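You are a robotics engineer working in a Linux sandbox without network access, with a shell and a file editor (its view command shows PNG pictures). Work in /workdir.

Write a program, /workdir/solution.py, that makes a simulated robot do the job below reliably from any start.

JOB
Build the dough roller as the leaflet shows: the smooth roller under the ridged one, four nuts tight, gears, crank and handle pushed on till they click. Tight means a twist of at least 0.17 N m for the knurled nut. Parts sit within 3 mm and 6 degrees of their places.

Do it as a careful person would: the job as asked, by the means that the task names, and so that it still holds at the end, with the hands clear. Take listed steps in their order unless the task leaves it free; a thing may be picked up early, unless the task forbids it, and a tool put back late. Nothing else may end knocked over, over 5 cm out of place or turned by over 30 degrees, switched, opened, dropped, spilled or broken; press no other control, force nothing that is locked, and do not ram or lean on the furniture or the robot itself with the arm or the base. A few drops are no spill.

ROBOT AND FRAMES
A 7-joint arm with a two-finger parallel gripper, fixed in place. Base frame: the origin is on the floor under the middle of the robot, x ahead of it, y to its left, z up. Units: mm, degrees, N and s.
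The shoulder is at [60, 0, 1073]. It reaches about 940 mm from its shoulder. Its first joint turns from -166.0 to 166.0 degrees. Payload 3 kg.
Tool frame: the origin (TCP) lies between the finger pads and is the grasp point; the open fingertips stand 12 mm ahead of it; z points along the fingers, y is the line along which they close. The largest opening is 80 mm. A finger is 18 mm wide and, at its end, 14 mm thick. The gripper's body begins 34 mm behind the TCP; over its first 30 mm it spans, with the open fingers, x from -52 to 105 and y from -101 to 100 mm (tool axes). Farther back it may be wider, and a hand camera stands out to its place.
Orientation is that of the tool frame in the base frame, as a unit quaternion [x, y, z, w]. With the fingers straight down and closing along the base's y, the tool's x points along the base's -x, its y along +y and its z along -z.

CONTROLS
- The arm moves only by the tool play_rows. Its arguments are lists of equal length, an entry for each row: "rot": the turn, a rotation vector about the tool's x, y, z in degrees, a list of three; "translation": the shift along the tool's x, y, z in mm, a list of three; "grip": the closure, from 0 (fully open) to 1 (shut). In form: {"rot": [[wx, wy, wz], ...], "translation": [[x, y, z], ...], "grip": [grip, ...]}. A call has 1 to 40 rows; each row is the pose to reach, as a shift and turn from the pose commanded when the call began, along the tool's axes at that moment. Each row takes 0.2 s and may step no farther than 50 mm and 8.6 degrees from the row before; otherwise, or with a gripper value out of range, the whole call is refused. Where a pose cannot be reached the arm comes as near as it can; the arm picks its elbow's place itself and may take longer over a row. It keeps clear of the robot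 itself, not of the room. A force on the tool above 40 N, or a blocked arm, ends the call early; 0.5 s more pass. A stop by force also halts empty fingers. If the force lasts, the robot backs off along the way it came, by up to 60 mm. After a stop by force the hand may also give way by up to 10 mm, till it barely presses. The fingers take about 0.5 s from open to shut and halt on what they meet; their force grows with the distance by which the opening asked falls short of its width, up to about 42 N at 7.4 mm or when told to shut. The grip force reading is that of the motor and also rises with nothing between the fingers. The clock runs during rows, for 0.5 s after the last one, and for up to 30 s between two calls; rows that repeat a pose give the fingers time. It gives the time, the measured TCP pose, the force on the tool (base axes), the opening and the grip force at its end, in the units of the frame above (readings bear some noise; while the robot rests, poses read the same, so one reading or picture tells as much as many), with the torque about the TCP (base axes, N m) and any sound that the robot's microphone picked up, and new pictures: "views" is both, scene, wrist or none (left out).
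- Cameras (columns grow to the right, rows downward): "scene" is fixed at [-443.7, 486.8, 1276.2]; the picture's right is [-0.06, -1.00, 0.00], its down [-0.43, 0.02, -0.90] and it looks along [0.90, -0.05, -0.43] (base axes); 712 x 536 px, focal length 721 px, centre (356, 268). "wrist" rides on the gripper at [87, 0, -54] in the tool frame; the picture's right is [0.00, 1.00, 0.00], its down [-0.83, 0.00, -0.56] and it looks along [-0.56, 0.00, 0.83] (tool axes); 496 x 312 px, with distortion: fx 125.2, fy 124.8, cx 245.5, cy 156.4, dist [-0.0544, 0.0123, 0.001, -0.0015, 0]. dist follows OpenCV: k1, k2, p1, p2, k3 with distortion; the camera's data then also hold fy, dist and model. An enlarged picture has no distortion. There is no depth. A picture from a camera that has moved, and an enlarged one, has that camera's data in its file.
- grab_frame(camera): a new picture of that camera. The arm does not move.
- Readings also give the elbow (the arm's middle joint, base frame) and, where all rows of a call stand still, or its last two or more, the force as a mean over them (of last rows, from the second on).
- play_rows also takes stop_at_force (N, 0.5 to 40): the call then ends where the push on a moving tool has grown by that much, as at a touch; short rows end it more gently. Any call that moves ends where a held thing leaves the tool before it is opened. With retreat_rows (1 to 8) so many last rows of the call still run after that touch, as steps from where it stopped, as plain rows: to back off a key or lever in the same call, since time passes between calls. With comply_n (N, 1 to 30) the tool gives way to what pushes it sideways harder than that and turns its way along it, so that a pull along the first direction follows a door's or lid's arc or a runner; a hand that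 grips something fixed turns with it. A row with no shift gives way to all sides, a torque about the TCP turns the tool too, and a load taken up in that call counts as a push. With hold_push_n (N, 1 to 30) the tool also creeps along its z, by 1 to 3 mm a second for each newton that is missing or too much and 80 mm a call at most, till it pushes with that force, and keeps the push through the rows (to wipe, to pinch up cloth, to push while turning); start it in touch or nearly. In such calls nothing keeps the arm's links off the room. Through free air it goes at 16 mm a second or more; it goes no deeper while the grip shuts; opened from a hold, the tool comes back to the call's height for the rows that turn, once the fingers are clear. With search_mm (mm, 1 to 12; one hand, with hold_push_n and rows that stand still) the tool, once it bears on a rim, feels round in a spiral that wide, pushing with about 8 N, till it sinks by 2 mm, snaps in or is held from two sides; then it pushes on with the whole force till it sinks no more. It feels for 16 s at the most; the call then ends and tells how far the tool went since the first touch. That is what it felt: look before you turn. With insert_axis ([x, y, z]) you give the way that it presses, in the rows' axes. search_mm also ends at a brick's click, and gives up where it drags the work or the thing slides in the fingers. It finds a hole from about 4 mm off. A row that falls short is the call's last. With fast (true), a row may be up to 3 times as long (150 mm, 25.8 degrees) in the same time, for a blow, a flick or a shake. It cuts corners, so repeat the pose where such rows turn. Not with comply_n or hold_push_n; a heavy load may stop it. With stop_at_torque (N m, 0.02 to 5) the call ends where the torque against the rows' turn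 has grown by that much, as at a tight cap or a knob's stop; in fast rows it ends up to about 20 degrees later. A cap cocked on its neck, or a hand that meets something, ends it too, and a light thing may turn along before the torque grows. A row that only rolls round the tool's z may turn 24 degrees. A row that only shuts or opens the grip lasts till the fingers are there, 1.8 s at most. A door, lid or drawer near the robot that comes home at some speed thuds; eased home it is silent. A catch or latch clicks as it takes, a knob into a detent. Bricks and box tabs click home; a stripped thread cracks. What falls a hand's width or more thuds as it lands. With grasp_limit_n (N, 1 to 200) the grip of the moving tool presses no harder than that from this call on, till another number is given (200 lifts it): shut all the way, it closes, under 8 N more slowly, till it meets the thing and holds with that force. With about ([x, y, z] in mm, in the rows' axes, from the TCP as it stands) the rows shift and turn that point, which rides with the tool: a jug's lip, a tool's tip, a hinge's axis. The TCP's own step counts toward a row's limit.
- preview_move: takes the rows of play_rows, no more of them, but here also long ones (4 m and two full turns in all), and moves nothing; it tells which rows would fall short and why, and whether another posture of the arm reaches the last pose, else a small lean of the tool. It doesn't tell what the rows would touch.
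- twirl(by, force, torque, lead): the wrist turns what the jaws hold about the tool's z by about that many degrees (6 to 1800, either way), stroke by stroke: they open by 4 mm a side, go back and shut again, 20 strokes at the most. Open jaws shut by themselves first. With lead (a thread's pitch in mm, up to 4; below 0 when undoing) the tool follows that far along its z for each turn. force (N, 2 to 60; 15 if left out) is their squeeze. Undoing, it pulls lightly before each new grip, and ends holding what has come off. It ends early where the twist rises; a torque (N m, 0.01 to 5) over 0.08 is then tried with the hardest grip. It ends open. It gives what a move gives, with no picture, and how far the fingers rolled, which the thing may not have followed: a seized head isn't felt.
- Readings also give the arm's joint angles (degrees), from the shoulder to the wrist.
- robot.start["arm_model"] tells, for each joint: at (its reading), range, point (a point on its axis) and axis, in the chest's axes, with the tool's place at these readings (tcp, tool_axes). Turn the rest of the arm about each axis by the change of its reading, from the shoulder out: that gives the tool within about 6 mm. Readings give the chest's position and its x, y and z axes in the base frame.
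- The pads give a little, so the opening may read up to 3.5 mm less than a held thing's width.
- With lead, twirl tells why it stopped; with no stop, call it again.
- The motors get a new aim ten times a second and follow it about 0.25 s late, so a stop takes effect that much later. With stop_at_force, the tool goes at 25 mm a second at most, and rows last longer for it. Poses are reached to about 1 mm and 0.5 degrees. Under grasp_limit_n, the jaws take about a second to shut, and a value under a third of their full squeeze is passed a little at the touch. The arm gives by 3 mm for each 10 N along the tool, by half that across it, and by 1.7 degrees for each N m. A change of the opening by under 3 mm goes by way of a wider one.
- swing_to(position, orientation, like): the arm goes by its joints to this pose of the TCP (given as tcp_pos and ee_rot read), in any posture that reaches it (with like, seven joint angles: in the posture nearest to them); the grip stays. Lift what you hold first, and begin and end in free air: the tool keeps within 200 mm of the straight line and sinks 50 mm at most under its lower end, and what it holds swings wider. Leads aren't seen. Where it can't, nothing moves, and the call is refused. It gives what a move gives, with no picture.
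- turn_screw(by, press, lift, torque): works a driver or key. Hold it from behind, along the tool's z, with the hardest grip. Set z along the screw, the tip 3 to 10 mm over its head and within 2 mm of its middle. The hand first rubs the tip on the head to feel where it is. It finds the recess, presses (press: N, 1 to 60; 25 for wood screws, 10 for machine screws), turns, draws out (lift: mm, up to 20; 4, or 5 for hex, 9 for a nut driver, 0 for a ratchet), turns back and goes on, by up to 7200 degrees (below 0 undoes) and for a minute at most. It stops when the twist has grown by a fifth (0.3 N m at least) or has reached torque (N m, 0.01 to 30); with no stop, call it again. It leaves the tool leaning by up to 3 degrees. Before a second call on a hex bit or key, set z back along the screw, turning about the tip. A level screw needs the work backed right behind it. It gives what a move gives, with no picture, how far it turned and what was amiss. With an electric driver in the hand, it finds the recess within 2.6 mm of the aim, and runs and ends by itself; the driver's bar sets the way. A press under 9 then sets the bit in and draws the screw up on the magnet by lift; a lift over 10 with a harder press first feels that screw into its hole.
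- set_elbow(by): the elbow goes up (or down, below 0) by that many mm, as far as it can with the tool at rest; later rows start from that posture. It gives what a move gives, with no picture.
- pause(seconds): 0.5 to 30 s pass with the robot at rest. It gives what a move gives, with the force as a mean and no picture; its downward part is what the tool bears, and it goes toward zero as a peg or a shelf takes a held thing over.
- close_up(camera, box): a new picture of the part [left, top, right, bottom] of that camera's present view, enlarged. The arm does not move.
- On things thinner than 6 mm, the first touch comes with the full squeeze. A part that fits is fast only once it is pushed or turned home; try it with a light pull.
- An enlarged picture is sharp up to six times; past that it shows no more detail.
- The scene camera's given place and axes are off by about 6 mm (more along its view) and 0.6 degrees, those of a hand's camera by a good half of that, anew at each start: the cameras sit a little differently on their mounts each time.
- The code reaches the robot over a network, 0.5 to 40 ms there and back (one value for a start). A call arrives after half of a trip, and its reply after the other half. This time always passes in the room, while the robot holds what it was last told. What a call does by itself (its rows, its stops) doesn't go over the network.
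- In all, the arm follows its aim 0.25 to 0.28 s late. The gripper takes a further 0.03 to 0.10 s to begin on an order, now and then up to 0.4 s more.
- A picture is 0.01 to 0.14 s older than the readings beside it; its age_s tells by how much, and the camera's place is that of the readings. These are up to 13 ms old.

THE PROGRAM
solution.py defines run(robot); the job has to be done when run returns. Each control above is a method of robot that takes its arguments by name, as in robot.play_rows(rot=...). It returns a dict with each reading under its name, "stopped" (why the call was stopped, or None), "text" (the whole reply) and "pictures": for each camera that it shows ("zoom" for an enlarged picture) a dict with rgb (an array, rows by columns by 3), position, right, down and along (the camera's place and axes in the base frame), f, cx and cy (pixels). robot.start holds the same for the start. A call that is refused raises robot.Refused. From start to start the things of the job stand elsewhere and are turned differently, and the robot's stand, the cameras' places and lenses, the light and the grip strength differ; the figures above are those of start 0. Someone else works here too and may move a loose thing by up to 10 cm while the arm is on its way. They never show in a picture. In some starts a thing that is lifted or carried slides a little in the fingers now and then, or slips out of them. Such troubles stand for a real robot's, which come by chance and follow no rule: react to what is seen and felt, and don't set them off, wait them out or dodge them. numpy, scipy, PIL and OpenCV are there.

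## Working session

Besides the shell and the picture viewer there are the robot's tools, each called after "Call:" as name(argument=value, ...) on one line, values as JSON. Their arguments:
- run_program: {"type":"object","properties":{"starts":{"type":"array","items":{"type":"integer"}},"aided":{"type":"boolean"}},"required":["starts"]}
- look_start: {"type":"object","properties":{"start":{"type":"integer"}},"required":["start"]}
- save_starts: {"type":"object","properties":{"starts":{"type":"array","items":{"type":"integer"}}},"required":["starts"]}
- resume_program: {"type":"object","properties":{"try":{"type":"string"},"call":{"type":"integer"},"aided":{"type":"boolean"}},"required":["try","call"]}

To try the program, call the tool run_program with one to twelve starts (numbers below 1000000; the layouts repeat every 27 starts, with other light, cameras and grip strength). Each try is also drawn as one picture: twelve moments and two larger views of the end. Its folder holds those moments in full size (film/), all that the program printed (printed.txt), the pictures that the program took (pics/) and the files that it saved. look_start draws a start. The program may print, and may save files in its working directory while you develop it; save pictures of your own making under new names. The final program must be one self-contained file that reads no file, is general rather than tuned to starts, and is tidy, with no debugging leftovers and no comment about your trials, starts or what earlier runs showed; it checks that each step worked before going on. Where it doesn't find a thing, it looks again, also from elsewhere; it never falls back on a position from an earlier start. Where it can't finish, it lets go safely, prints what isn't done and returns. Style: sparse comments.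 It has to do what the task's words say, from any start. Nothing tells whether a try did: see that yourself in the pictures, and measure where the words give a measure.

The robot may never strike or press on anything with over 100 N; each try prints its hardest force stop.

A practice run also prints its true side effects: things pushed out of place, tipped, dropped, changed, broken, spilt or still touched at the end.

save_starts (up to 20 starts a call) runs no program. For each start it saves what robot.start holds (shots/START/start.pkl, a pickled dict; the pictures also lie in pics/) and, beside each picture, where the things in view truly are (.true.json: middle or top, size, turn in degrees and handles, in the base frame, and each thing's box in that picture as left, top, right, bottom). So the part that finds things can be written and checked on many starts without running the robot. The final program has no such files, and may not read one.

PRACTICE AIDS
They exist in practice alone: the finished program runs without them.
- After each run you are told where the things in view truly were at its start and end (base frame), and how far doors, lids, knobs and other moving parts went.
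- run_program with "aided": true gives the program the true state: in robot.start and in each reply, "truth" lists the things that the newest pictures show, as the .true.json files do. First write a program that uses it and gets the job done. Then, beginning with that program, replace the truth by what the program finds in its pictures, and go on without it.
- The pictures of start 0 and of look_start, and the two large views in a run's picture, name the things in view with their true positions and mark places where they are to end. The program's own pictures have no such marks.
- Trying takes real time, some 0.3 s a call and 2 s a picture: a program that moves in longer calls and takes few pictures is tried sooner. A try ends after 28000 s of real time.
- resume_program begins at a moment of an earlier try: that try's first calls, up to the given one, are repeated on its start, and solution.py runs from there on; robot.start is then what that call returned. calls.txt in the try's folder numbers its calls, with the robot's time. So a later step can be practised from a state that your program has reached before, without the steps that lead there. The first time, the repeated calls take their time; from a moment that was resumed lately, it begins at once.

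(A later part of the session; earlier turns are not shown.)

Call:
run_program(starts=[4,7])

```text
start 4: the program ran to its end; ended at 40 s after 33 calls; force stops 0; side effects: none; picture: runs/009_start4/film.png
truly, at the start (base frame, mm): feed block middle [496.0, 637.0, 790.0], turned 103.0 degrees; outlet ramp middle [402.0, 722.0, 777.0], turned -44.0 degrees; tall block middle [121.0, 666.0, 767.0], turned 33.0 degrees; tall block middle [253.0, 460.0, 779.0], turned 36.0 degrees; middle block middle [155.0, 586.0, 773.0], turned -15.0 degrees; middle block middle [316.0, 769.0, 773.0], turned -47.0 degrees; cap block middle [204.0, 667.0, 764.0], turned -90.0 degrees; cap block middle [493.0, 277.0, 764.0], turned 45.0 degrees; smooth roller middle [423.0, 288.0, 774.0], turned -135.0 degrees; ridged roller middle [590.0, 121.0, 774.0], turned -135.0 degrees; guard plate middle [316.0, 585.0, 772.0], turned -45.0 degrees; gear middle [693.0, 162.0, 772.0], turned -135.0 degrees; gear middle [746.0, 215.0, 772.0], turned -135.0 degrees; roller crank middle [784.0, 137.0, 771.0], turned -135.0 degrees; crank handle middle [733.0, 70.0, 767.0], turned -135.0 degrees; knurled nut middle [535.0, 106.0, 759.0], turned -120.0 degrees
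truly, at the end (base frame, mm): feed block middle [496.0, 637.0, 790.0], turned 103.0 degrees; outlet ramp middle [402.0, 722.0, 777.0], turned -44.0 degrees; tall block middle [121.0, 666.0, 767.0], turned 33.0 degrees; tall block middle [253.0, 460.0, 779.0], turned 36.0 degrees; middle block middle [155.0, 586.0, 773.0], turned -15.0 degrees; middle block middle [316.0, 769.0, 773.0], turned -47.0 degrees; cap block middle [204.0, 667.0, 764.0], turned -90.0 degrees; cap block middle [493.0, 277.0, 764.0], turned 45.0 degrees; smooth roller middle [423.0, 288.0, 774.0], turned -135.0 degrees; ridged roller middle [590.0, 121.0, 774.0], turned -135.0 degrees; guard plate middle [316.0, 585.0, 772.0], turned -45.0 degrees; gear middle [693.0, 162.0, 772.0], turned -135.0 degrees; gear middle [746.0, 215.0, 772.0], turned -135.0 degrees; roller crank middle [784.0, 137.0, 771.0], turned -135.0 degrees; crank handle middle [733.0, 70.0, 767.0], turned -135.0 degrees; knurled nut middle [535.0, 106.0, 759.0], turned -120.0 degrees
Traceback (most recent call last):
  File "solution.py", line 1617, in run
    experiment(Recorder(robot))
    ~~~~~~~~~~^^^^^^^^^^^^^^^^^
  File "solution.py", line 1697, in experiment
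    job.step(kind, seat)
    ~~~~~~~~^^^^^^^^^^^^
  File "solution.py", line 1546, in step
    raise Trouble('no way to grasp the ' + kind.name)
<run_path>.Trouble: no way to grasp the outlet ramp

start 7: the program ran to its end; ended at 169 s after 91 calls; force stops 1, the hardest at 40 N; side effects: none; picture: runs/009_start7/film.png
truly, at the start (base frame, mm): feed block middle [264.0, 733.0, 790.0], turned 158.0 degrees; outlet ramp middle [404.0, 599.0, 777.0], turned -166.0 degrees; tall block middle [182.0, 623.0, 779.0], turned -71.0 degrees; tall block middle [113.0, 512.0, 779.0], turned 110.0 degrees; middle block middle [23.0, 559.0, 761.0], turned -125.0 degrees; middle block middle [449.0, 514.0, 773.0], turned -6.0 degrees; cap block middle [240.0, 366.0, 764.0], turned 75.0 degrees; cap block middle [376.0, 450.0, 764.0], turned -28.0 degrees; smooth roller middle [388.0, 252.0, 774.0], turned -135.0 degrees; ridged roller middle [555.0, 85.0, 774.0], turned -135.0 degrees; guard plate middle [281.0, 549.0, 772.0], turned -45.0 degrees; gear middle [658.0, 126.0, 772.0], turned -135.0 degrees; gear middle [711.0, 179.0, 772.0], turned -135.0 degrees; roller crank middle [748.0, 101.0, 771.0], turned -135.0 degrees; crank handle middle [698.0, 34.0, 767.0], turned -135.0 degrees; knurled nut middle [647.0, 313.0, 759.0], turned 120.0 degrees
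truly, at the end (base frame, mm): feed block middle [506.0, 376.0, 810.0], turned -45.0 degrees; outlet ramp middle [469.0, 328.0, 793.0], turned -45.0 degrees; tall block middle [182.0, 623.0, 779.0], turned -71.0 degrees; tall block middle [113.0, 512.0, 779.0], turned 110.0 degrees; middle block middle [23.0, 559.0, 761.0], turned -125.0 degrees; middle block middle [449.0, 514.0, 773.0], turned -6.0 degrees; cap block middle [240.0, 366.0, 764.0], turned 75.0 degrees; cap block middle [376.0, 450.0, 764.0], turned -28.0 degrees; smooth roller middle [388.0, 252.0, 774.0], turned -135.0 degrees; ridged roller middle [555.0, 85.0, 774.0], turned -135.0 degrees; guard plate middle [281.0, 549.0, 772.0], turned -45.0 degrees; gear middle [658.0, 126.0, 772.0], turned -135.0 degrees; gear middle [711.0, 179.0, 772.0], turned -135.0 degrees; roller crank middle [748.0, 101.0, 771.0], turned -135.0 degrees; crank handle middle [698.0, 34.0, 767.0], turned -135.0 degrees; knurled nut middle [647.0, 313.0, 759.0], turned 120.0 degrees
Traceback (most recent call last):
  File "solution.py", line 1617, in run
    experiment(Recorder(robot))
    ~~~~~~~~~~^^^^^^^^^^^^^^^^^
  File "solution.py", line 1697, in experiment
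    job.step(kind, seat)
    ~~~~~~~~^^^^^^^^^^^^
  File "solution.py", line 1551, in step
    raise Trouble('the ' + kind.name + ' is gone')
<run_path>.Trouble: the tall block is gone
```

```bash
cd /workdir/dev; ls -la . src; wc -l src/*; cat build.py harness.py x_phys.py x_conf.py
```

```text
.:
total 132
drwxr-xr-x 3 agent agent 4096 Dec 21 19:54 .
drwxr-xr-x 7 agent agent 4096 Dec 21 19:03 ..
-rw-r--r-- 1 agent agent  519 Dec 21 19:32 build.py
-rw-r--r-- 1 agent agent 3795 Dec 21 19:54 harness.py
-rw-r--r-- 1 agent agent  769 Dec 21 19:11 ld.py
-rw-r--r-- 1 agent agent 1728 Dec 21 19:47 lib.py
-rw-r--r-- 1 agent agent  631 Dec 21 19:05 mont.py
-rw-r--r-- 1 agent agent  176 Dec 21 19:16 mount2.npy
drwxr-xr-x 2 agent agent 4096 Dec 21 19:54 src
-rw-r--r-- 1 agent agent  592 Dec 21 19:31 t1.py
-rw-r--r-- 1 agent agent  888 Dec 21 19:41 t2.py
-rw-r--r-- 1 agent agent  512 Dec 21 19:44 t3.py
-rw-r--r-- 1 agent agent 1132 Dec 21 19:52 t4.py
-rw-r--r-- 1 agent agent 1038 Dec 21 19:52 t5.py
-rw-r--r-- 1 agent agent  529 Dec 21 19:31 t_base.py
-rw-r--r-- 1 agent agent  696 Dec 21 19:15 t_cal.py
-rw-r--r-- 1 agent agent 2038 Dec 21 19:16 t_cal2.py
-rw-r--r-- 1 agent agent 1099 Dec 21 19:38 t_col.py
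-rw-r--r-- 1 agent agent  737 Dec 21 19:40 t_cool.py
-rw-r--r-- 1 agent agent  994 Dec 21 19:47 t_find.py
-rw-r--r-- 1 agent agent  855 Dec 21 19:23 t_hand.py
-rw-r--r-- 1 agent agent 1435 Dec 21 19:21 t_joint.py
-rw-r--r-- 1 agent agent 1989 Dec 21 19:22 t_leaf.py
-rw-r--r-- 1 agent agent 1212 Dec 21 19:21 t_meas.py
-rw-r--r-- 1 agent agent  509 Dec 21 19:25 t_noise.py
-rw-r--r-- 1 agent agent 1778 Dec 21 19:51 t_plan.py
-rw-r--r-- 1 agent agent 1205 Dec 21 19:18 t_rect.py
-rw-r--r-- 1 agent agent  855 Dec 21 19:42 t_search.py
-rw-r--r-- 1 agent agent 1157 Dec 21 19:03 tab.py
-rw-r--r-- 1 agent agent 2308 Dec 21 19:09 x_base.py
-rw-r--r-- 1 agent agent   24 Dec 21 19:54 x_conf.py
-rw-r--r-- 1 agent agent 1610 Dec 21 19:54 x_phys.py
-rw-r--r-- 1 agent agent  376 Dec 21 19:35 x_survey.py

src:
total 92
drwxr-xr-x 2 agent agent  4096 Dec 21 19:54 .
drwxr-xr-x 3 agent agent  4096 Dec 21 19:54 ..
-rw-r--r-- 1 agent agent  1774 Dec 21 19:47 a_geom.py
-rw-r--r-- 1 agent agent  6027 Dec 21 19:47 b_shape.py
-rw-r--r-- 1 agent agent  8023 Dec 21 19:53 c_parts.py
-rw-r--r-- 1 agent agent  7471 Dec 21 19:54 d_view.py
-rw-r--r-- 1 agent agent 11591 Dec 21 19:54 e_search.py
-rw-r--r-- 1 agent agent  9171 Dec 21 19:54 f_arm.py
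-rw-r--r-- 1 agent agent  3770 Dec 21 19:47 g_survey.py
-rw-r--r-- 1 agent agent  8020 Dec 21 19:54 h_world.py
-rw-r--r-- 1 agent agent 10729 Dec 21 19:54 i_plan.py
-rw-r--r-- 1 agent agent  6223 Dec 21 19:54 j_job.py
   88 src/a_geom.py
  130 src/b_shape.py
  161 src/c_parts.py
  155 src/d_view.py
  224 src/e_search.py
  204 src/f_arm.py
   81 src/g_survey.py
  177 src/h_world.py
  192 src/i_plan.py
  134 src/j_job.py
 1546 total
import glob,sys,re
src=''.join(open(f).read().rstrip('\n')+'\n\n\n' for f in sorted(glob.glob('/workdir/dev/src/*.py')))
if len(sys.argv)>1:
    src=src.replace('def run(robot)','def real_run(robot)')+open('/workdir/dev/harness.py').read()+'\n\n'+''.join(open(a).read()+'\n\n' for a in sys.argv[1:])
else:
    src=''.join(l for l in src.splitlines(True) if not l.rstrip().endswith('# dev')).rstrip('\n')+'\n'
compile(src,'solution.py','exec')
open('/workdir/solution.py','w').write(src); print(src.count('\n'),'lines')
# ---- development harness (not part of the final program)
import pickle, time, traceback, os
np.set_printoptions(precision=2, suppress=True, linewidth=200)
_state = {'time': 0.0, 'calls': 0, 'pics': 0, 'truth': {}}


def _fmt(a):
    if isinstance(a, (float, np.floating)):
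        return '%.2f' % a
    if isinstance(a, (tuple, list)):
        return '(' + ' '.join(map(_fmt, a)) + ')'
    return str(a)


def note(*a):
    with open('log.txt', 'a') as f:
        f.write('[%d %.0f] ' % (_state['calls'], _state['time']) + ' '.join(map(_fmt, a)) + '\n')


def keep(name, thing):
    with open(name + '.pkl', 'wb') as f:
        pickle.dump(_plain(thing), f)


def _plain(t):
    if isinstance(t, View):
        return {'view': {k: v for k, v in t.__dict__.items() if k in ('rgb', 'height', 'width', 'given', 'focal', 'centre', 'dist', 'T', 'eye', 'to_camera', 'hand', 'cast')}}
    if isinstance(t, (list, tuple)):
        return [_plain(a) for a in t]
    if isinstance(t, dict):
        return {k: _plain(v) for k, v in t.items()}
    return t


class Recorder:
    def __init__(self, robot):
        self._robot = robot
        self.start, self.Refused = robot.start, robot.Refused
        _state['start_truth'] = robot.start.get('truth')

    def __getattr__(self, name):
        def call(**kw):
            r = getattr(self._robot, name)(**kw)
            _state['calls'] += 1
            _state['time'] = r.get('time_s', _state['time'])
            if r.get('truth'):
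                _state['truth'] = r['truth']
            with open('texts.txt', 'a') as f:
                short = {k: (v if k not in ('rot', 'translation', 'grip') else (len(v), np.round(v[-1], 2).tolist())) for k, v in kw.items()}
                f.write('#%d %s %s\n%s\n' % (_state['calls'], name, short, r.get('text', '')[:900] if name not in ('close_up', 'grab_frame') else ''))
            return r
        return call


def run(robot):
    try:
        experiment(Recorder(robot))
    except Exception:
        note(traceback.format_exc())
        print(traceback.format_exc()[-600:])


def desc(c):
    t = c.tool
    return 'c%.1f tilt%.0f lean(%+.1f %+.1f) spin%.0f z%.0f op%.0f sh%.0f |' % (c.cost, angle(t[:3, 2], -Z), t[0, 2], t[1, 2], spin_of(t), t[2, 3], c.opening, c.short)


def show(view, shape, T):
    im = cv2.resize(np.ascontiguousarray(view.rgb[..., ::-1]), None, fx=2, fy=2, interpolation=cv2.INTER_CUBIC)
    for u, v in (seen_edges(view, shape, view.to_camera @ T)[1] + .5) * 2 - .5:
        cv2.circle(im, (int(round(u * 8)), int(round(v * 8))), 12, (255, 0, 255), -1, cv2.LINE_AA, 3)
    cv2.imwrite('v%04d.jpg' % _state['calls'], im)


def checkpoint(job, label):
    start = {k: v for k, v in job.arm.first.items() if k != 'truth'}
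    with open('state_%d.pkl' % _state['calls'], 'wb') as f:
        pickle.dump(dict(start=start, to_frame=job.arm.to_frame, mount=job.arm.mount, cast=job.arm.cast, closure=job.arm.closure,
                         things=[(t.kind.name, t.T, t.built) for t in job.world.things], label=label,
                         cradles=[([k.name for k in KINDS if k.cradle is s][0], T) for s, T in job.world.fixed[2:]]), f)
    note('CHECKPOINT', label)


def restore(robot, path):
    d = pickle.load(open(path, 'rb'))
    now, robot.start = robot.start, d['start']
    job = Job(robot)
    arm = job.arm
    arm.reply = now
    arm.rebase(inv(d['to_frame']))
    arm.mount, arm.cast, arm.closure = d['mount'], d['cast'], d['closure']
    kinds = {k.name: k for k in KINDS}
    for name, T, built in d['things']:
        job.world.things.append(Thing(kinds[name], T))
        job.world.things[-1].built = built
    job.world.fixed += [(kinds[name].cradle, T) for name, T in d['cradles']]
    _state['calls'] = int(path.split('_')[-1][:-4])
    return job, d['label']
def check_base(job):
    view = job.photograph(BASE, np.eye(4), 0, job.held)
    view.blockers.append((job.held.shape, job.arm.T @ inv(job.G), 1.0))
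    fit = fit_pose([view], BASE, np.eye(4), (1, 1, 1, 0.05, 0.05, 0.2), reaches=(2, 1.5, 1, 0.7))
    note('base now', fit.share, fit.count, fit.x, fit.sigma)
    show(view, BASE, fit.T)


def insertion(job, seat, choice, goal):
    arm, thing = job.arm, job.held
    left = lambda: (arm.T[:3, 3] - goal[:3, 3]) @ seat.way
    if arm.stopped and left() > seat.mouth - 3:
        arm.play([arm.T] * 2, hold_push_n=10, search_mm=4, insert_axis=(arm.T[:3, :3].T @ -seat.way).tolist())
        note('searched', arm.T[:3, 3] - goal[:3, 3], arm.force, arm.stopped)
    arm.shift(-(left() - choice.short + (0 if choice.short else 3)) * seat.way, 5, stop_at_force=10, comply_n=3)
    note('down', arm.T[:3, 3] - goal[:3, 3], arm.force, arm.stopped)
    arm.grip(choice.opening)
    note('released', arm.width, arm.force)
    thing.put(choice.T)
    thing.built, job.held = True, None
    arm.shift(max(40, seat.run - left()) * seat.way, 12)
    view = job.photograph(thing.shape, thing.T, 15, thing)
    fit = fit_pose([view], thing.shape, thing.T, (2, 2, 3, 2, 2, 2))
    note('placed', fit.share, fit.x)
    show(view, thing.shape, fit.T)


def experiment(robot):
    if RESUME:
        job, first = restore(robot, RESUME)
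    else:
        job, first = Job(robot), 0
        calibrate(job.arm)
        job.take_stock()
    for i, (kind, seat) in list(enumerate(seats()))[first:LAST]:
        checkpoint(job, i)
        job.step(kind, seat)
    checkpoint(job, LAST)
RESUME = None
LAST = 11
```

```bash
cd /workdir/dev/src; cat a_geom.py b_shape.py c_parts.py
```

```text
"""Builds the dough roller of the leaflet. Units: mm, degrees, N."""
import itertools

import cv2
import numpy as np
from scipy.spatial import cKDTree
from scipy.spatial.transform import Rotation

cv2.setNumThreads(1)

# ---------------------------------------------------------------- frames

X, Y, Z = np.eye(3)
DOWN = np.diag([-1.0, 1.0, -1.0])


def unit(v):
    v = np.asarray(v, float)
    return v / np.maximum(np.linalg.norm(v, axis=-1, keepdims=True), 1e-12)


def norm(v):
    return float(np.linalg.norm(v))


def turn(axis, degrees=1.0):
    return cv2.Rodrigues(np.asarray(axis, float) * np.radians(degrees))[0]


def rotvec(R):
    return Rotation.from_matrix(R[:3, :3]).as_rotvec(degrees=True)


def pose(p=(0, 0, 0), R=None):
    T = np.eye(4)
    T[:3, 3] = p
    if R is not None:
        T[:3, :3] = R
    return T


def twist(x):
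    return pose(x[:3], turn(x[3:6]))


def inv(T):
    return pose(-T[:3, :3].T @ T[:3, 3], T[:3, :3].T)


def apply(T, points):
    return np.asarray(points, float) @ T[:3, :3].T + T[:3, 3]


def shifted(T, d):
    T = np.array(T)
    T[..., :3, 3] += d
    return T


def raised(T, height):
    return shifted(T, max(0.0, height - T[2, 3]) * Z)


def angle(a, b):
    return float(np.degrees(np.arccos(np.clip(unit(a) @ unit(b), -1, 1))))


def heading(v):
    return np.degrees(np.arctan2(v[..., 1], v[..., 0]))


def wrap(a):
    return (a + 180.0) % 360.0 - 180.0


def align(a, b):
    """The least turn that takes direction a to b."""
    axis = np.cross(unit(a), unit(b))
    if norm(axis) < 1e-9:
        axis = np.cross(a, X if abs(unit(a)[0]) < 0.9 else Y)
    return turn(unit(axis), angle(a, b))


def across(axis):
    a = unit(np.cross(axis, X if abs(axis[0]) < 0.9 else Y))
    return a, np.cross(axis, a)


# ---------------------------------------------------------------- shapes


class Shape:
    """Edges for fitting to pictures, and convex solids for hiding and clearance."""

    def __init__(self, step=3.0):
        self.step = step
        self.rows = []
        self.tubes = []
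        self.solids = []
        self.hulls = []
        self.skin = []

    def edge(self, a, b, n1, n2=None, weight=1.0):
        a, b = np.asarray(a, float), np.asarray(b, float)
        count = max(1, round(norm(b - a) / self.step) - 1)
        for k in (np.arange(count) + 1) / (count + 1):
            self.rows.append([*(a + k * (b - a)), *unit(b - a), *n1, *(n1 if n2 is None else n2), weight])
        return self

    def ring(self, centre, normal, radius, rim=False, weight=1.0, arc=None):
        """A circle on a face; a rim is also seen from the side."""
        a, b = across(normal)
        count = max(14, round(6.3 * radius / self.step))
        for t in np.arange(count) * 2 * np.pi / count:
            out = np.cos(t) * a + np.sin(t) * b
            if arc is None or out @ arc > 0.25:
                self.rows.append([*(np.asarray(centre) + radius * out), *np.cross(normal, out), *normal,
                                  *(out if rim else normal), weight])
        return self

    def solid(self, low, high, axis):
        """The convex prism between two like outlines."""
        mid = (low.mean(0) + high.mean(0)) / 2
        sides = unit(np.cross(np.roll(low, -1, 0) - low, axis))
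        sides *= np.sign(((low - mid) * sides).sum(1))[:, None]
        normals = np.vstack([sides, -axis, axis])
        self.solids.append((normals, (normals * np.vstack([low, low[0], high[0]])).sum(1)))
        self.hulls.append(np.vstack([low, high]))
        rim = np.vstack([np.linspace(p, q, int(norm(q - p) / 6) + 1, endpoint=False)
                         for p, q in zip(low, np.roll(low, -1, 0))])
        rise = high[0] - low[0]
        self.skin += [rim + k * rise for k in np.linspace(0, 1, int(norm(rise) / 6) + 2)]
        for k in np.linspace(0, 1, int(np.ptp(low, axis=0).max() / 20) + 2)[:-1]:
            inner = low.mean(0) + k * (rim[::2] - low.mean(0))
            self.skin += [inner, inner + rise]
        return sides

    def prism(self, outline, axis, length, edges=True, gap=None):
        low = np.asarray(outline, float)
        high = low + axis * length
        sides = self.solid(low, high, axis)
        start = len(self.rows)
        for i in range(len(low) if edges else 0):
            j = (i + 1) % len(low)
            self.edge(low[i], low[j], sides[i], -axis)
            self.edge(high[i], high[j], sides[i], axis)
            self.edge(low[i], high[i], sides[i], sides[i - 1])
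        if gap:
            self.rows[start:] = [r for r in self.rows[start:] if not gap(r[:3])]
        return self

    def box(self, lo, hi, **options):
        outline = [(lo[0], lo[1], lo[2]), (hi[0], lo[1], lo[2]), (hi[0], hi[1], lo[2]), (lo[0], hi[1], lo[2])]
        return self.prism(outline, Z, hi[2] - lo[2], **options)

    def tube(self, a, b, radius, ends=(True, True), weight=1.0, inset=1.5):
        a, b = np.asarray(a, float), np.asarray(b, float)
        axis = unit(b - a)
        p, q = across(axis)
        t = np.arange(12)[:, None] * np.pi / 6
        outline = radius * (np.cos(t) * p + np.sin(t) * q)
        self.solid(a + outline, b + outline, axis)
        count = max(2, round(norm(b - a) / self.step))
        if weight:
            self.tubes.append((np.linspace(a + inset * axis, b - inset * axis, count), axis, radius, weight))
        for shown, centre, normal in zip(ends, (a, b), (-axis, axis)):
            if shown:
                self.ring(centre, normal, radius, rim=True, weight=weight)
        return self

    def done(self):
        self.rows = np.array(self.rows).reshape(-1, 13)
        self.skin = np.vstack(self.skin)
        self.corners = np.vstack(self.hulls)
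        self.lo, self.hi = self.corners.min(0), self.corners.max(0)
        self.middle = (self.lo + self.hi) / 2
        self.radius = float(np.linalg.norm(self.corners, axis=1).max())
        return self

    def holds(self, points, grow=0.0):
        return np.any([(points @ normals.T < offsets + grow).all(-1) for normals, offsets in self.solids], axis=0)

    def hides(self, eye, points, grow=-0.4):
        """Which points lie behind the solids, all in the shape's frame."""
        hidden = np.zeros(len(points), bool)
        rays = points - eye
        for normals, offsets in self.solids:
            room = offsets + grow - normals @ eye
            rate = rays @ normals.T
            t = room / np.where(np.abs(rate) < 1e-9, 1e-9, rate)
            enter = np.where(rate < 0, t, 0).max(1)
            leave = np.where(rate >= 0, t, 1).min(1)
            hidden |= np.maximum(enter, 0) < np.minimum(leave, 1)
        return hidden

    def outline(self, eye):
        """Points, directions and weights of the edges seen from eye."""
        r = self.rows
        to_eye = unit(eye - r[:, :3])
        f1, f2 = (to_eye * r[:, 6:9]).sum(1), (to_eye * r[:, 9:12]).sum(1)
        keep = np.maximum(f1, f2) > 0.12
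        crease = (np.minimum(f1, f2) > 0) & (f1 != f2)
        weight = r[:, 12] * np.where(crease, 0.4, 1.0)
        points, ways, weights = [r[keep, :3]], [r[keep, 3:6]], [weight[keep]]
        for centres, axis, radius, w in self.tubes:
            off = eye - centres[0]
            off = off - (off @ axis) * axis
            if norm(off) > 1.5 * radius:
                c = radius / norm(off)
                for side in (-1, 1):
                    points.append(centres + radius * (c * unit(off) + side * np.sqrt(1 - c * c) * np.cross(axis, unit(off))))
                    ways.append(np.tile(axis, (len(centres), 1)))
                    weights.append(np.full(len(centres), w))
        points, ways, weights = np.vstack(points), np.vstack(ways), np.concatenate(weights)
        keep = ~self.hides(eye, points)
        return points[keep], ways[keep], weights[keep]


# ---------------------------------------------------------------- the kit
# The kit's frame: on the board under the middle of the base, x to the crank's side, y away from the label.

PLATE = 14.0
ROD_X, ROD_Y, ROD_TOP = 75.0, 27.0, 155.0
PEG_X, PEG_TOP, RAMP_Y, FEED_Y = 35.0, 24.0, -47.0, 49.0
LOWER, UPPER, CAP_TOP, GUARD_TOP = 69.0, 111.0, 135.0, 139.0
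COLLAR, THROW = 89.0, 46.0
SIGNS = list(itertools.product((-1, 1), repeat=2))


def base_shape():
    s = Shape(4).box((-100, -75, 0), (100, 75, PLATE), gap=lambda p: p[2] < PLATE - 1 or min(abs(p[0]) - 95, abs(p[1]) - 70) > 0)
    for a, b in SIGNS:
        x, y = a * ROD_X, b * ROD_Y
        s.tube((x, y, PLATE), (x, y, ROD_TOP - 1), 3, ends=(False, False), inset=8).ring((x, y, ROD_TOP), Z, 2.0, weight=0.6)
        x, y = a * PEG_X, (RAMP_Y if b < 0 else FEED_Y)
        s.tube((x, y, PLATE), (x, y, PEG_TOP), 3.5, ends=(False, False), weight=0.5, inset=3)
    return s.done()


def block_shape(height, notches):
    h = height / 2
    s = Shape(2.5).box((-8, -37, -h), (8, 37, h), gap=lambda p: abs(p[1]) < 6.5 and np.sign(p[2]) in notches)
    for side in (-1, 1):
        for y in (-ROD_Y, ROD_Y):
            s.ring((0, y, side * h), side * Z, 3.6)
        for end in notches:
            s.ring((side * 8, 0, end * h), side * X, 5.2, arc=-end * Z, weight=1.5)
            s.edge((-8, side * 5.2, end * h), (8, side * 5.2, end * h), end * Z)
    return s.done()


def feed_shape():
    s = Shape().box((-55, -22, -38), (55, 22, 38))
    for x in (-PEG_X, PEG_X):
        s.ring((x, 0, -38), -Z, 4.2)
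    return s.done()


def ramp_shape(front=-3.0):
    s = Shape().prism([(-55, -22, -25), (-55, 22, -25), (-55, 22, 25), (-55, -22, front)], X, 110)
    for x in (-PEG_X, PEG_X):
        s.ring((x, 0, -25), -Z, 4.2)
    return s.done()


def roller_shape(radius, tip):
    s = Shape(2.5).tube((-65, 0, 0), (65, 0, 0), radius)
    s.tube((-85.5, 0, 0), (-65, 0, 0), 5, ends=(False, False)).ring((-85.5, 0, 0), -X, 3.7, rim=True)
    s.tube((65, 0, 0), (85, 0, 0), 5, ends=(False, False)).tube((85, 0, 0), (COLLAR, 0, 0), 8.7)
    return s.tube((COLLAR, 0, 0), (tip, 0, 0), 4, ends=(False, False)).ring((tip, 0, 0), X, 2.7, rim=True).done()


def guard_shape():
    s = Shape().box((-86, -37, 0), (86, 37, 4)).box((-34, -6, 4), (34, 6, 26), gap=lambda p: p[2] < 5)
    for a, b in SIGNS:
        s.ring((a * ROD_X, b * ROD_Y, 4), Z, 3.7)
    return s.done()


def nut_shape():
    s = Shape(2).tube((0, 0, -7), (0, 0, 7), 12)
    return s.ring((0, 0, 7), Z, 3.6, weight=1.5).ring((0, 0, -7), -Z, 3.6, weight=1.5).done()


def gear_shape():
    s = Shape(2.5).tube((-6, 0, 0), (6, 0, 0), 21.3, weight=0.5)
    return s.ring((-6, 0, 0), -X, 4.25, weight=2).ring((6, 0, 0), X, 4.25, weight=2).done()


def crank_shape():
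    s = Shape(2).tube((0, 0, 0), (21, 0, 0), 11).ring((0, 0, 0), -X, 5.4)
    s.box((10, -53, -6), (17, -9.5, 6), gap=lambda p: p[1] > -11)
    return s.tube((17, -THROW, 0), (45, -THROW, 0), 3, ends=(False, False)).ring((45, -THROW, 0), X, 2.2, rim=True).done()


def handle_shape():
    s = Shape(2).tube((-22.5, 0, 0), (22.5, 0, 0), 9.5, ends=(True, False))
    return s.ring((22.5, 0, 0), X, 7.8, rim=True, weight=0.5).ring((-22.5, 0, 0), -X, 3.3).done()




def spins(axis, step):
    return [pose(R=turn(axis, a)) for a in np.arange(0, 360, step)]


def boxes(*corners):
    s = Shape()
    for lo, hi in corners:
        s.box(lo, hi, edges=False)
    return s.done()


class Kind:
    """A sort of part.

    paint: a box inside it that shows its colour. rests: (its up, the paint's height, the period of its turn), the
    usual ones first. pinches: (closing axis, width, grasp points along x, y, z). twins: turns that look nearly alike.
    """

    def __init__(self, name, count, shape, colour, paint, rests, pinches, symmetry=None, usual=1, twins=(), cradle=None,
                 heavy=0.3, step=15.0, axis=None):
        self.name, self.count, self.shape, self.colour = name, count, shape, colour
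        self.rests, self.usual, self.pinches, self.cradle, self.heavy = rests, rests[:usual], pinches, cradle, heavy
        self.step, self.axis = step, axis
        self.symmetry = np.array(symmetry or [np.eye(4)])
        self.twins = [pose(R=turn(axis, 180)) for axis in twins]
        self.paint = np.unique(np.array(list(itertools.product(*np.linspace(*np.array(paint, float), 3).T))), axis=0)


def either(*values):
    return sorted({sign * v for v in values for sign in (-1, 1)})


def block_kind(name, colour, height, notches):
    h = height / 2
    symmetry = [A @ B for A in spins(Z, 180) for B in spins(X, 180)[:len(notches)]]
    pinches = [(X, 16, [0], either(0, 16, 29), either(0, h - 7, h - 1)), (Y, 74, either(0, 5, 9), [0], either(0, h - 8, h - 3, h + 3)),
               (Z, height, either(0, 5, 9), either(0, 27), [0])]
    return Kind(name, 2, block_shape(height, notches), colour, ((-4, -30, 5 - h), (4, 30, h - 5)),
                [(Z, h, 180), (X, 8, 360), (Y, 37, 360), (-Z, h, 180)], pinches, symmetry, 2, [Y] * (2 - len(notches)))


def roller_kind(name, colour, radius, tip):
    cradle = boxes(*[((x - 4, -9, -22), (x + 4, 9, 2)) for x in (-75, 75)])
    return Kind(name, 1, roller_shape(radius, tip), colour, ((-55, -8, -8), (55, 8, 8)), [(Z, 21, 360)],
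                [(Y, 2 * radius, [0], [0], [0, 4, 8])], spins(X, 15), twins=[Z], cradle=cradle, heavy=2, axis=X)


RAMP = Kind('outlet ramp', 1, ramp_shape(), 'white', ((-45, -14, -18), (45, 14, -4)),
            [(Z, 14, 360), (-Y, 22, 360), (X, 55, 360), (-X, 55, 360), (unit([0, 28, -44]), 18.5, 360), (Y, 22, 360)],
            [(Y, 44, either(0, 15, 30, 45), [0], [-14, -7, -3, 0])], heavy=0.6)
FEED = Kind('feed block', 1, feed_shape(), 'brown', ((-45, -14, -30), (45, 14, 30)),
            [(Z, 38, 180), (Y, 22, 360), (X, 55, 360), (-Z, 38, 180)],
            [(Y, 44, either(0, 15, 30, 45), [0], either(0, 16, 28)), (Z, 76, either(0, 22, 44), either(0, 12), [0])],
            spins(Z, 180), 2, [X], heavy=1)
TALL = block_kind('tall block', 'green', 55, (1,))
MIDDLE = block_kind('middle block', 'yellow', 42, (-1, 1))
CAP = block_kind('cap block', 'red', 24, (-1,))
SMOOTH = roller_kind('smooth roller', 'steel', 20, 118.5)
RIDGED = roller_kind('ridged roller', 'yellow', 19.5, 100.5)
GUARD = Kind('guard plate', 1, guard_shape(), 'black', ((-28, -2, 10), (28, 2, 20)), [(Z, 20, 180)],
             [(Y, 12, either(0, 12), [0], [20, 23])], spins(Z, 180), cradle=boxes(((-60, -30, -7), (60, 30, -1))), heavy=1)
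NUT = Kind('knurled nut', 4, nut_shape(), 'yellow', ((-6, -6, -3), (6, 6, 3)), [(Z, 7, 0), (X, 12, 180)],
           [(Y, 24, either(0, 5), [0], either(0, 4, 8))], [A @ B for A in spins(Z, 15) for B in spins(X, 180)], axis=Z)
GEAR = Kind('gear', 2, gear_shape(), 'black', ((-2, -11, -11), (2, 11, 11)), [(Z, 21, 180), (X, 6, 0)],
            [(Y, 41, either(0, 7, 10), [0], either(0, 3, 6))], [A @ B for A in spins(X, 7.5) for B in spins(Z, 180)], 2, step=7.5, axis=X,
            cradle=boxes(((-10, -12, -20), (10, 12, -12)), ((-6, -18, -20), (6, 18, -15))))
CRANK = Kind('roller crank', 1, crank_shape(), 'steel', ((6, -4, -4), (15, 4, 4)), [(Z, 17, 360), (-Z, 13, 360), (X, 10.5, 360)],
             [(Y, 64, [14, 18, 21], [-21], either(0, 4, 8)), (Z, 22, [11, 17], [0, 5], [0]), (X, 7, [13.5], [-27], either(0, 5))], usual=2,
             cradle=boxes(((3, -13, -19), (6.5, 13, -0.5)), ((10, -48, -19), (17, -36, -8))))
HANDLE = Kind('crank handle', 1, handle_shape(), 'brown', ((-17, -3, -3), (17, 3, 3)), [(Z, 13, 360), (X, 22.5, 0), (-X, 22.5, 0)],
              [(Y, 19, either(0, 12), [0], either(0, 3, 6))], spins(X, 15), twins=[Z], axis=X,
              cradle=boxes(((-19, -12, -15), (-13.5, 12, -1)), ((13.5, -12, -15), (19, 12, -1))))
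KINDS = [FEED, RIDGED, SMOOTH, GUARD, TALL, MIDDLE, CAP, GEAR, NUT, HANDLE, RAMP, CRANK]

BASE = base_shape()
EASEL = Shape().prism([(8, 124, 0), (8, 262, 265), (8, 310, 0)], X, 432, edges=False).done()
BOARD, TABLE = np.array([[-440.0, -212.0], [442.0, 320.0]]), -12.0
```

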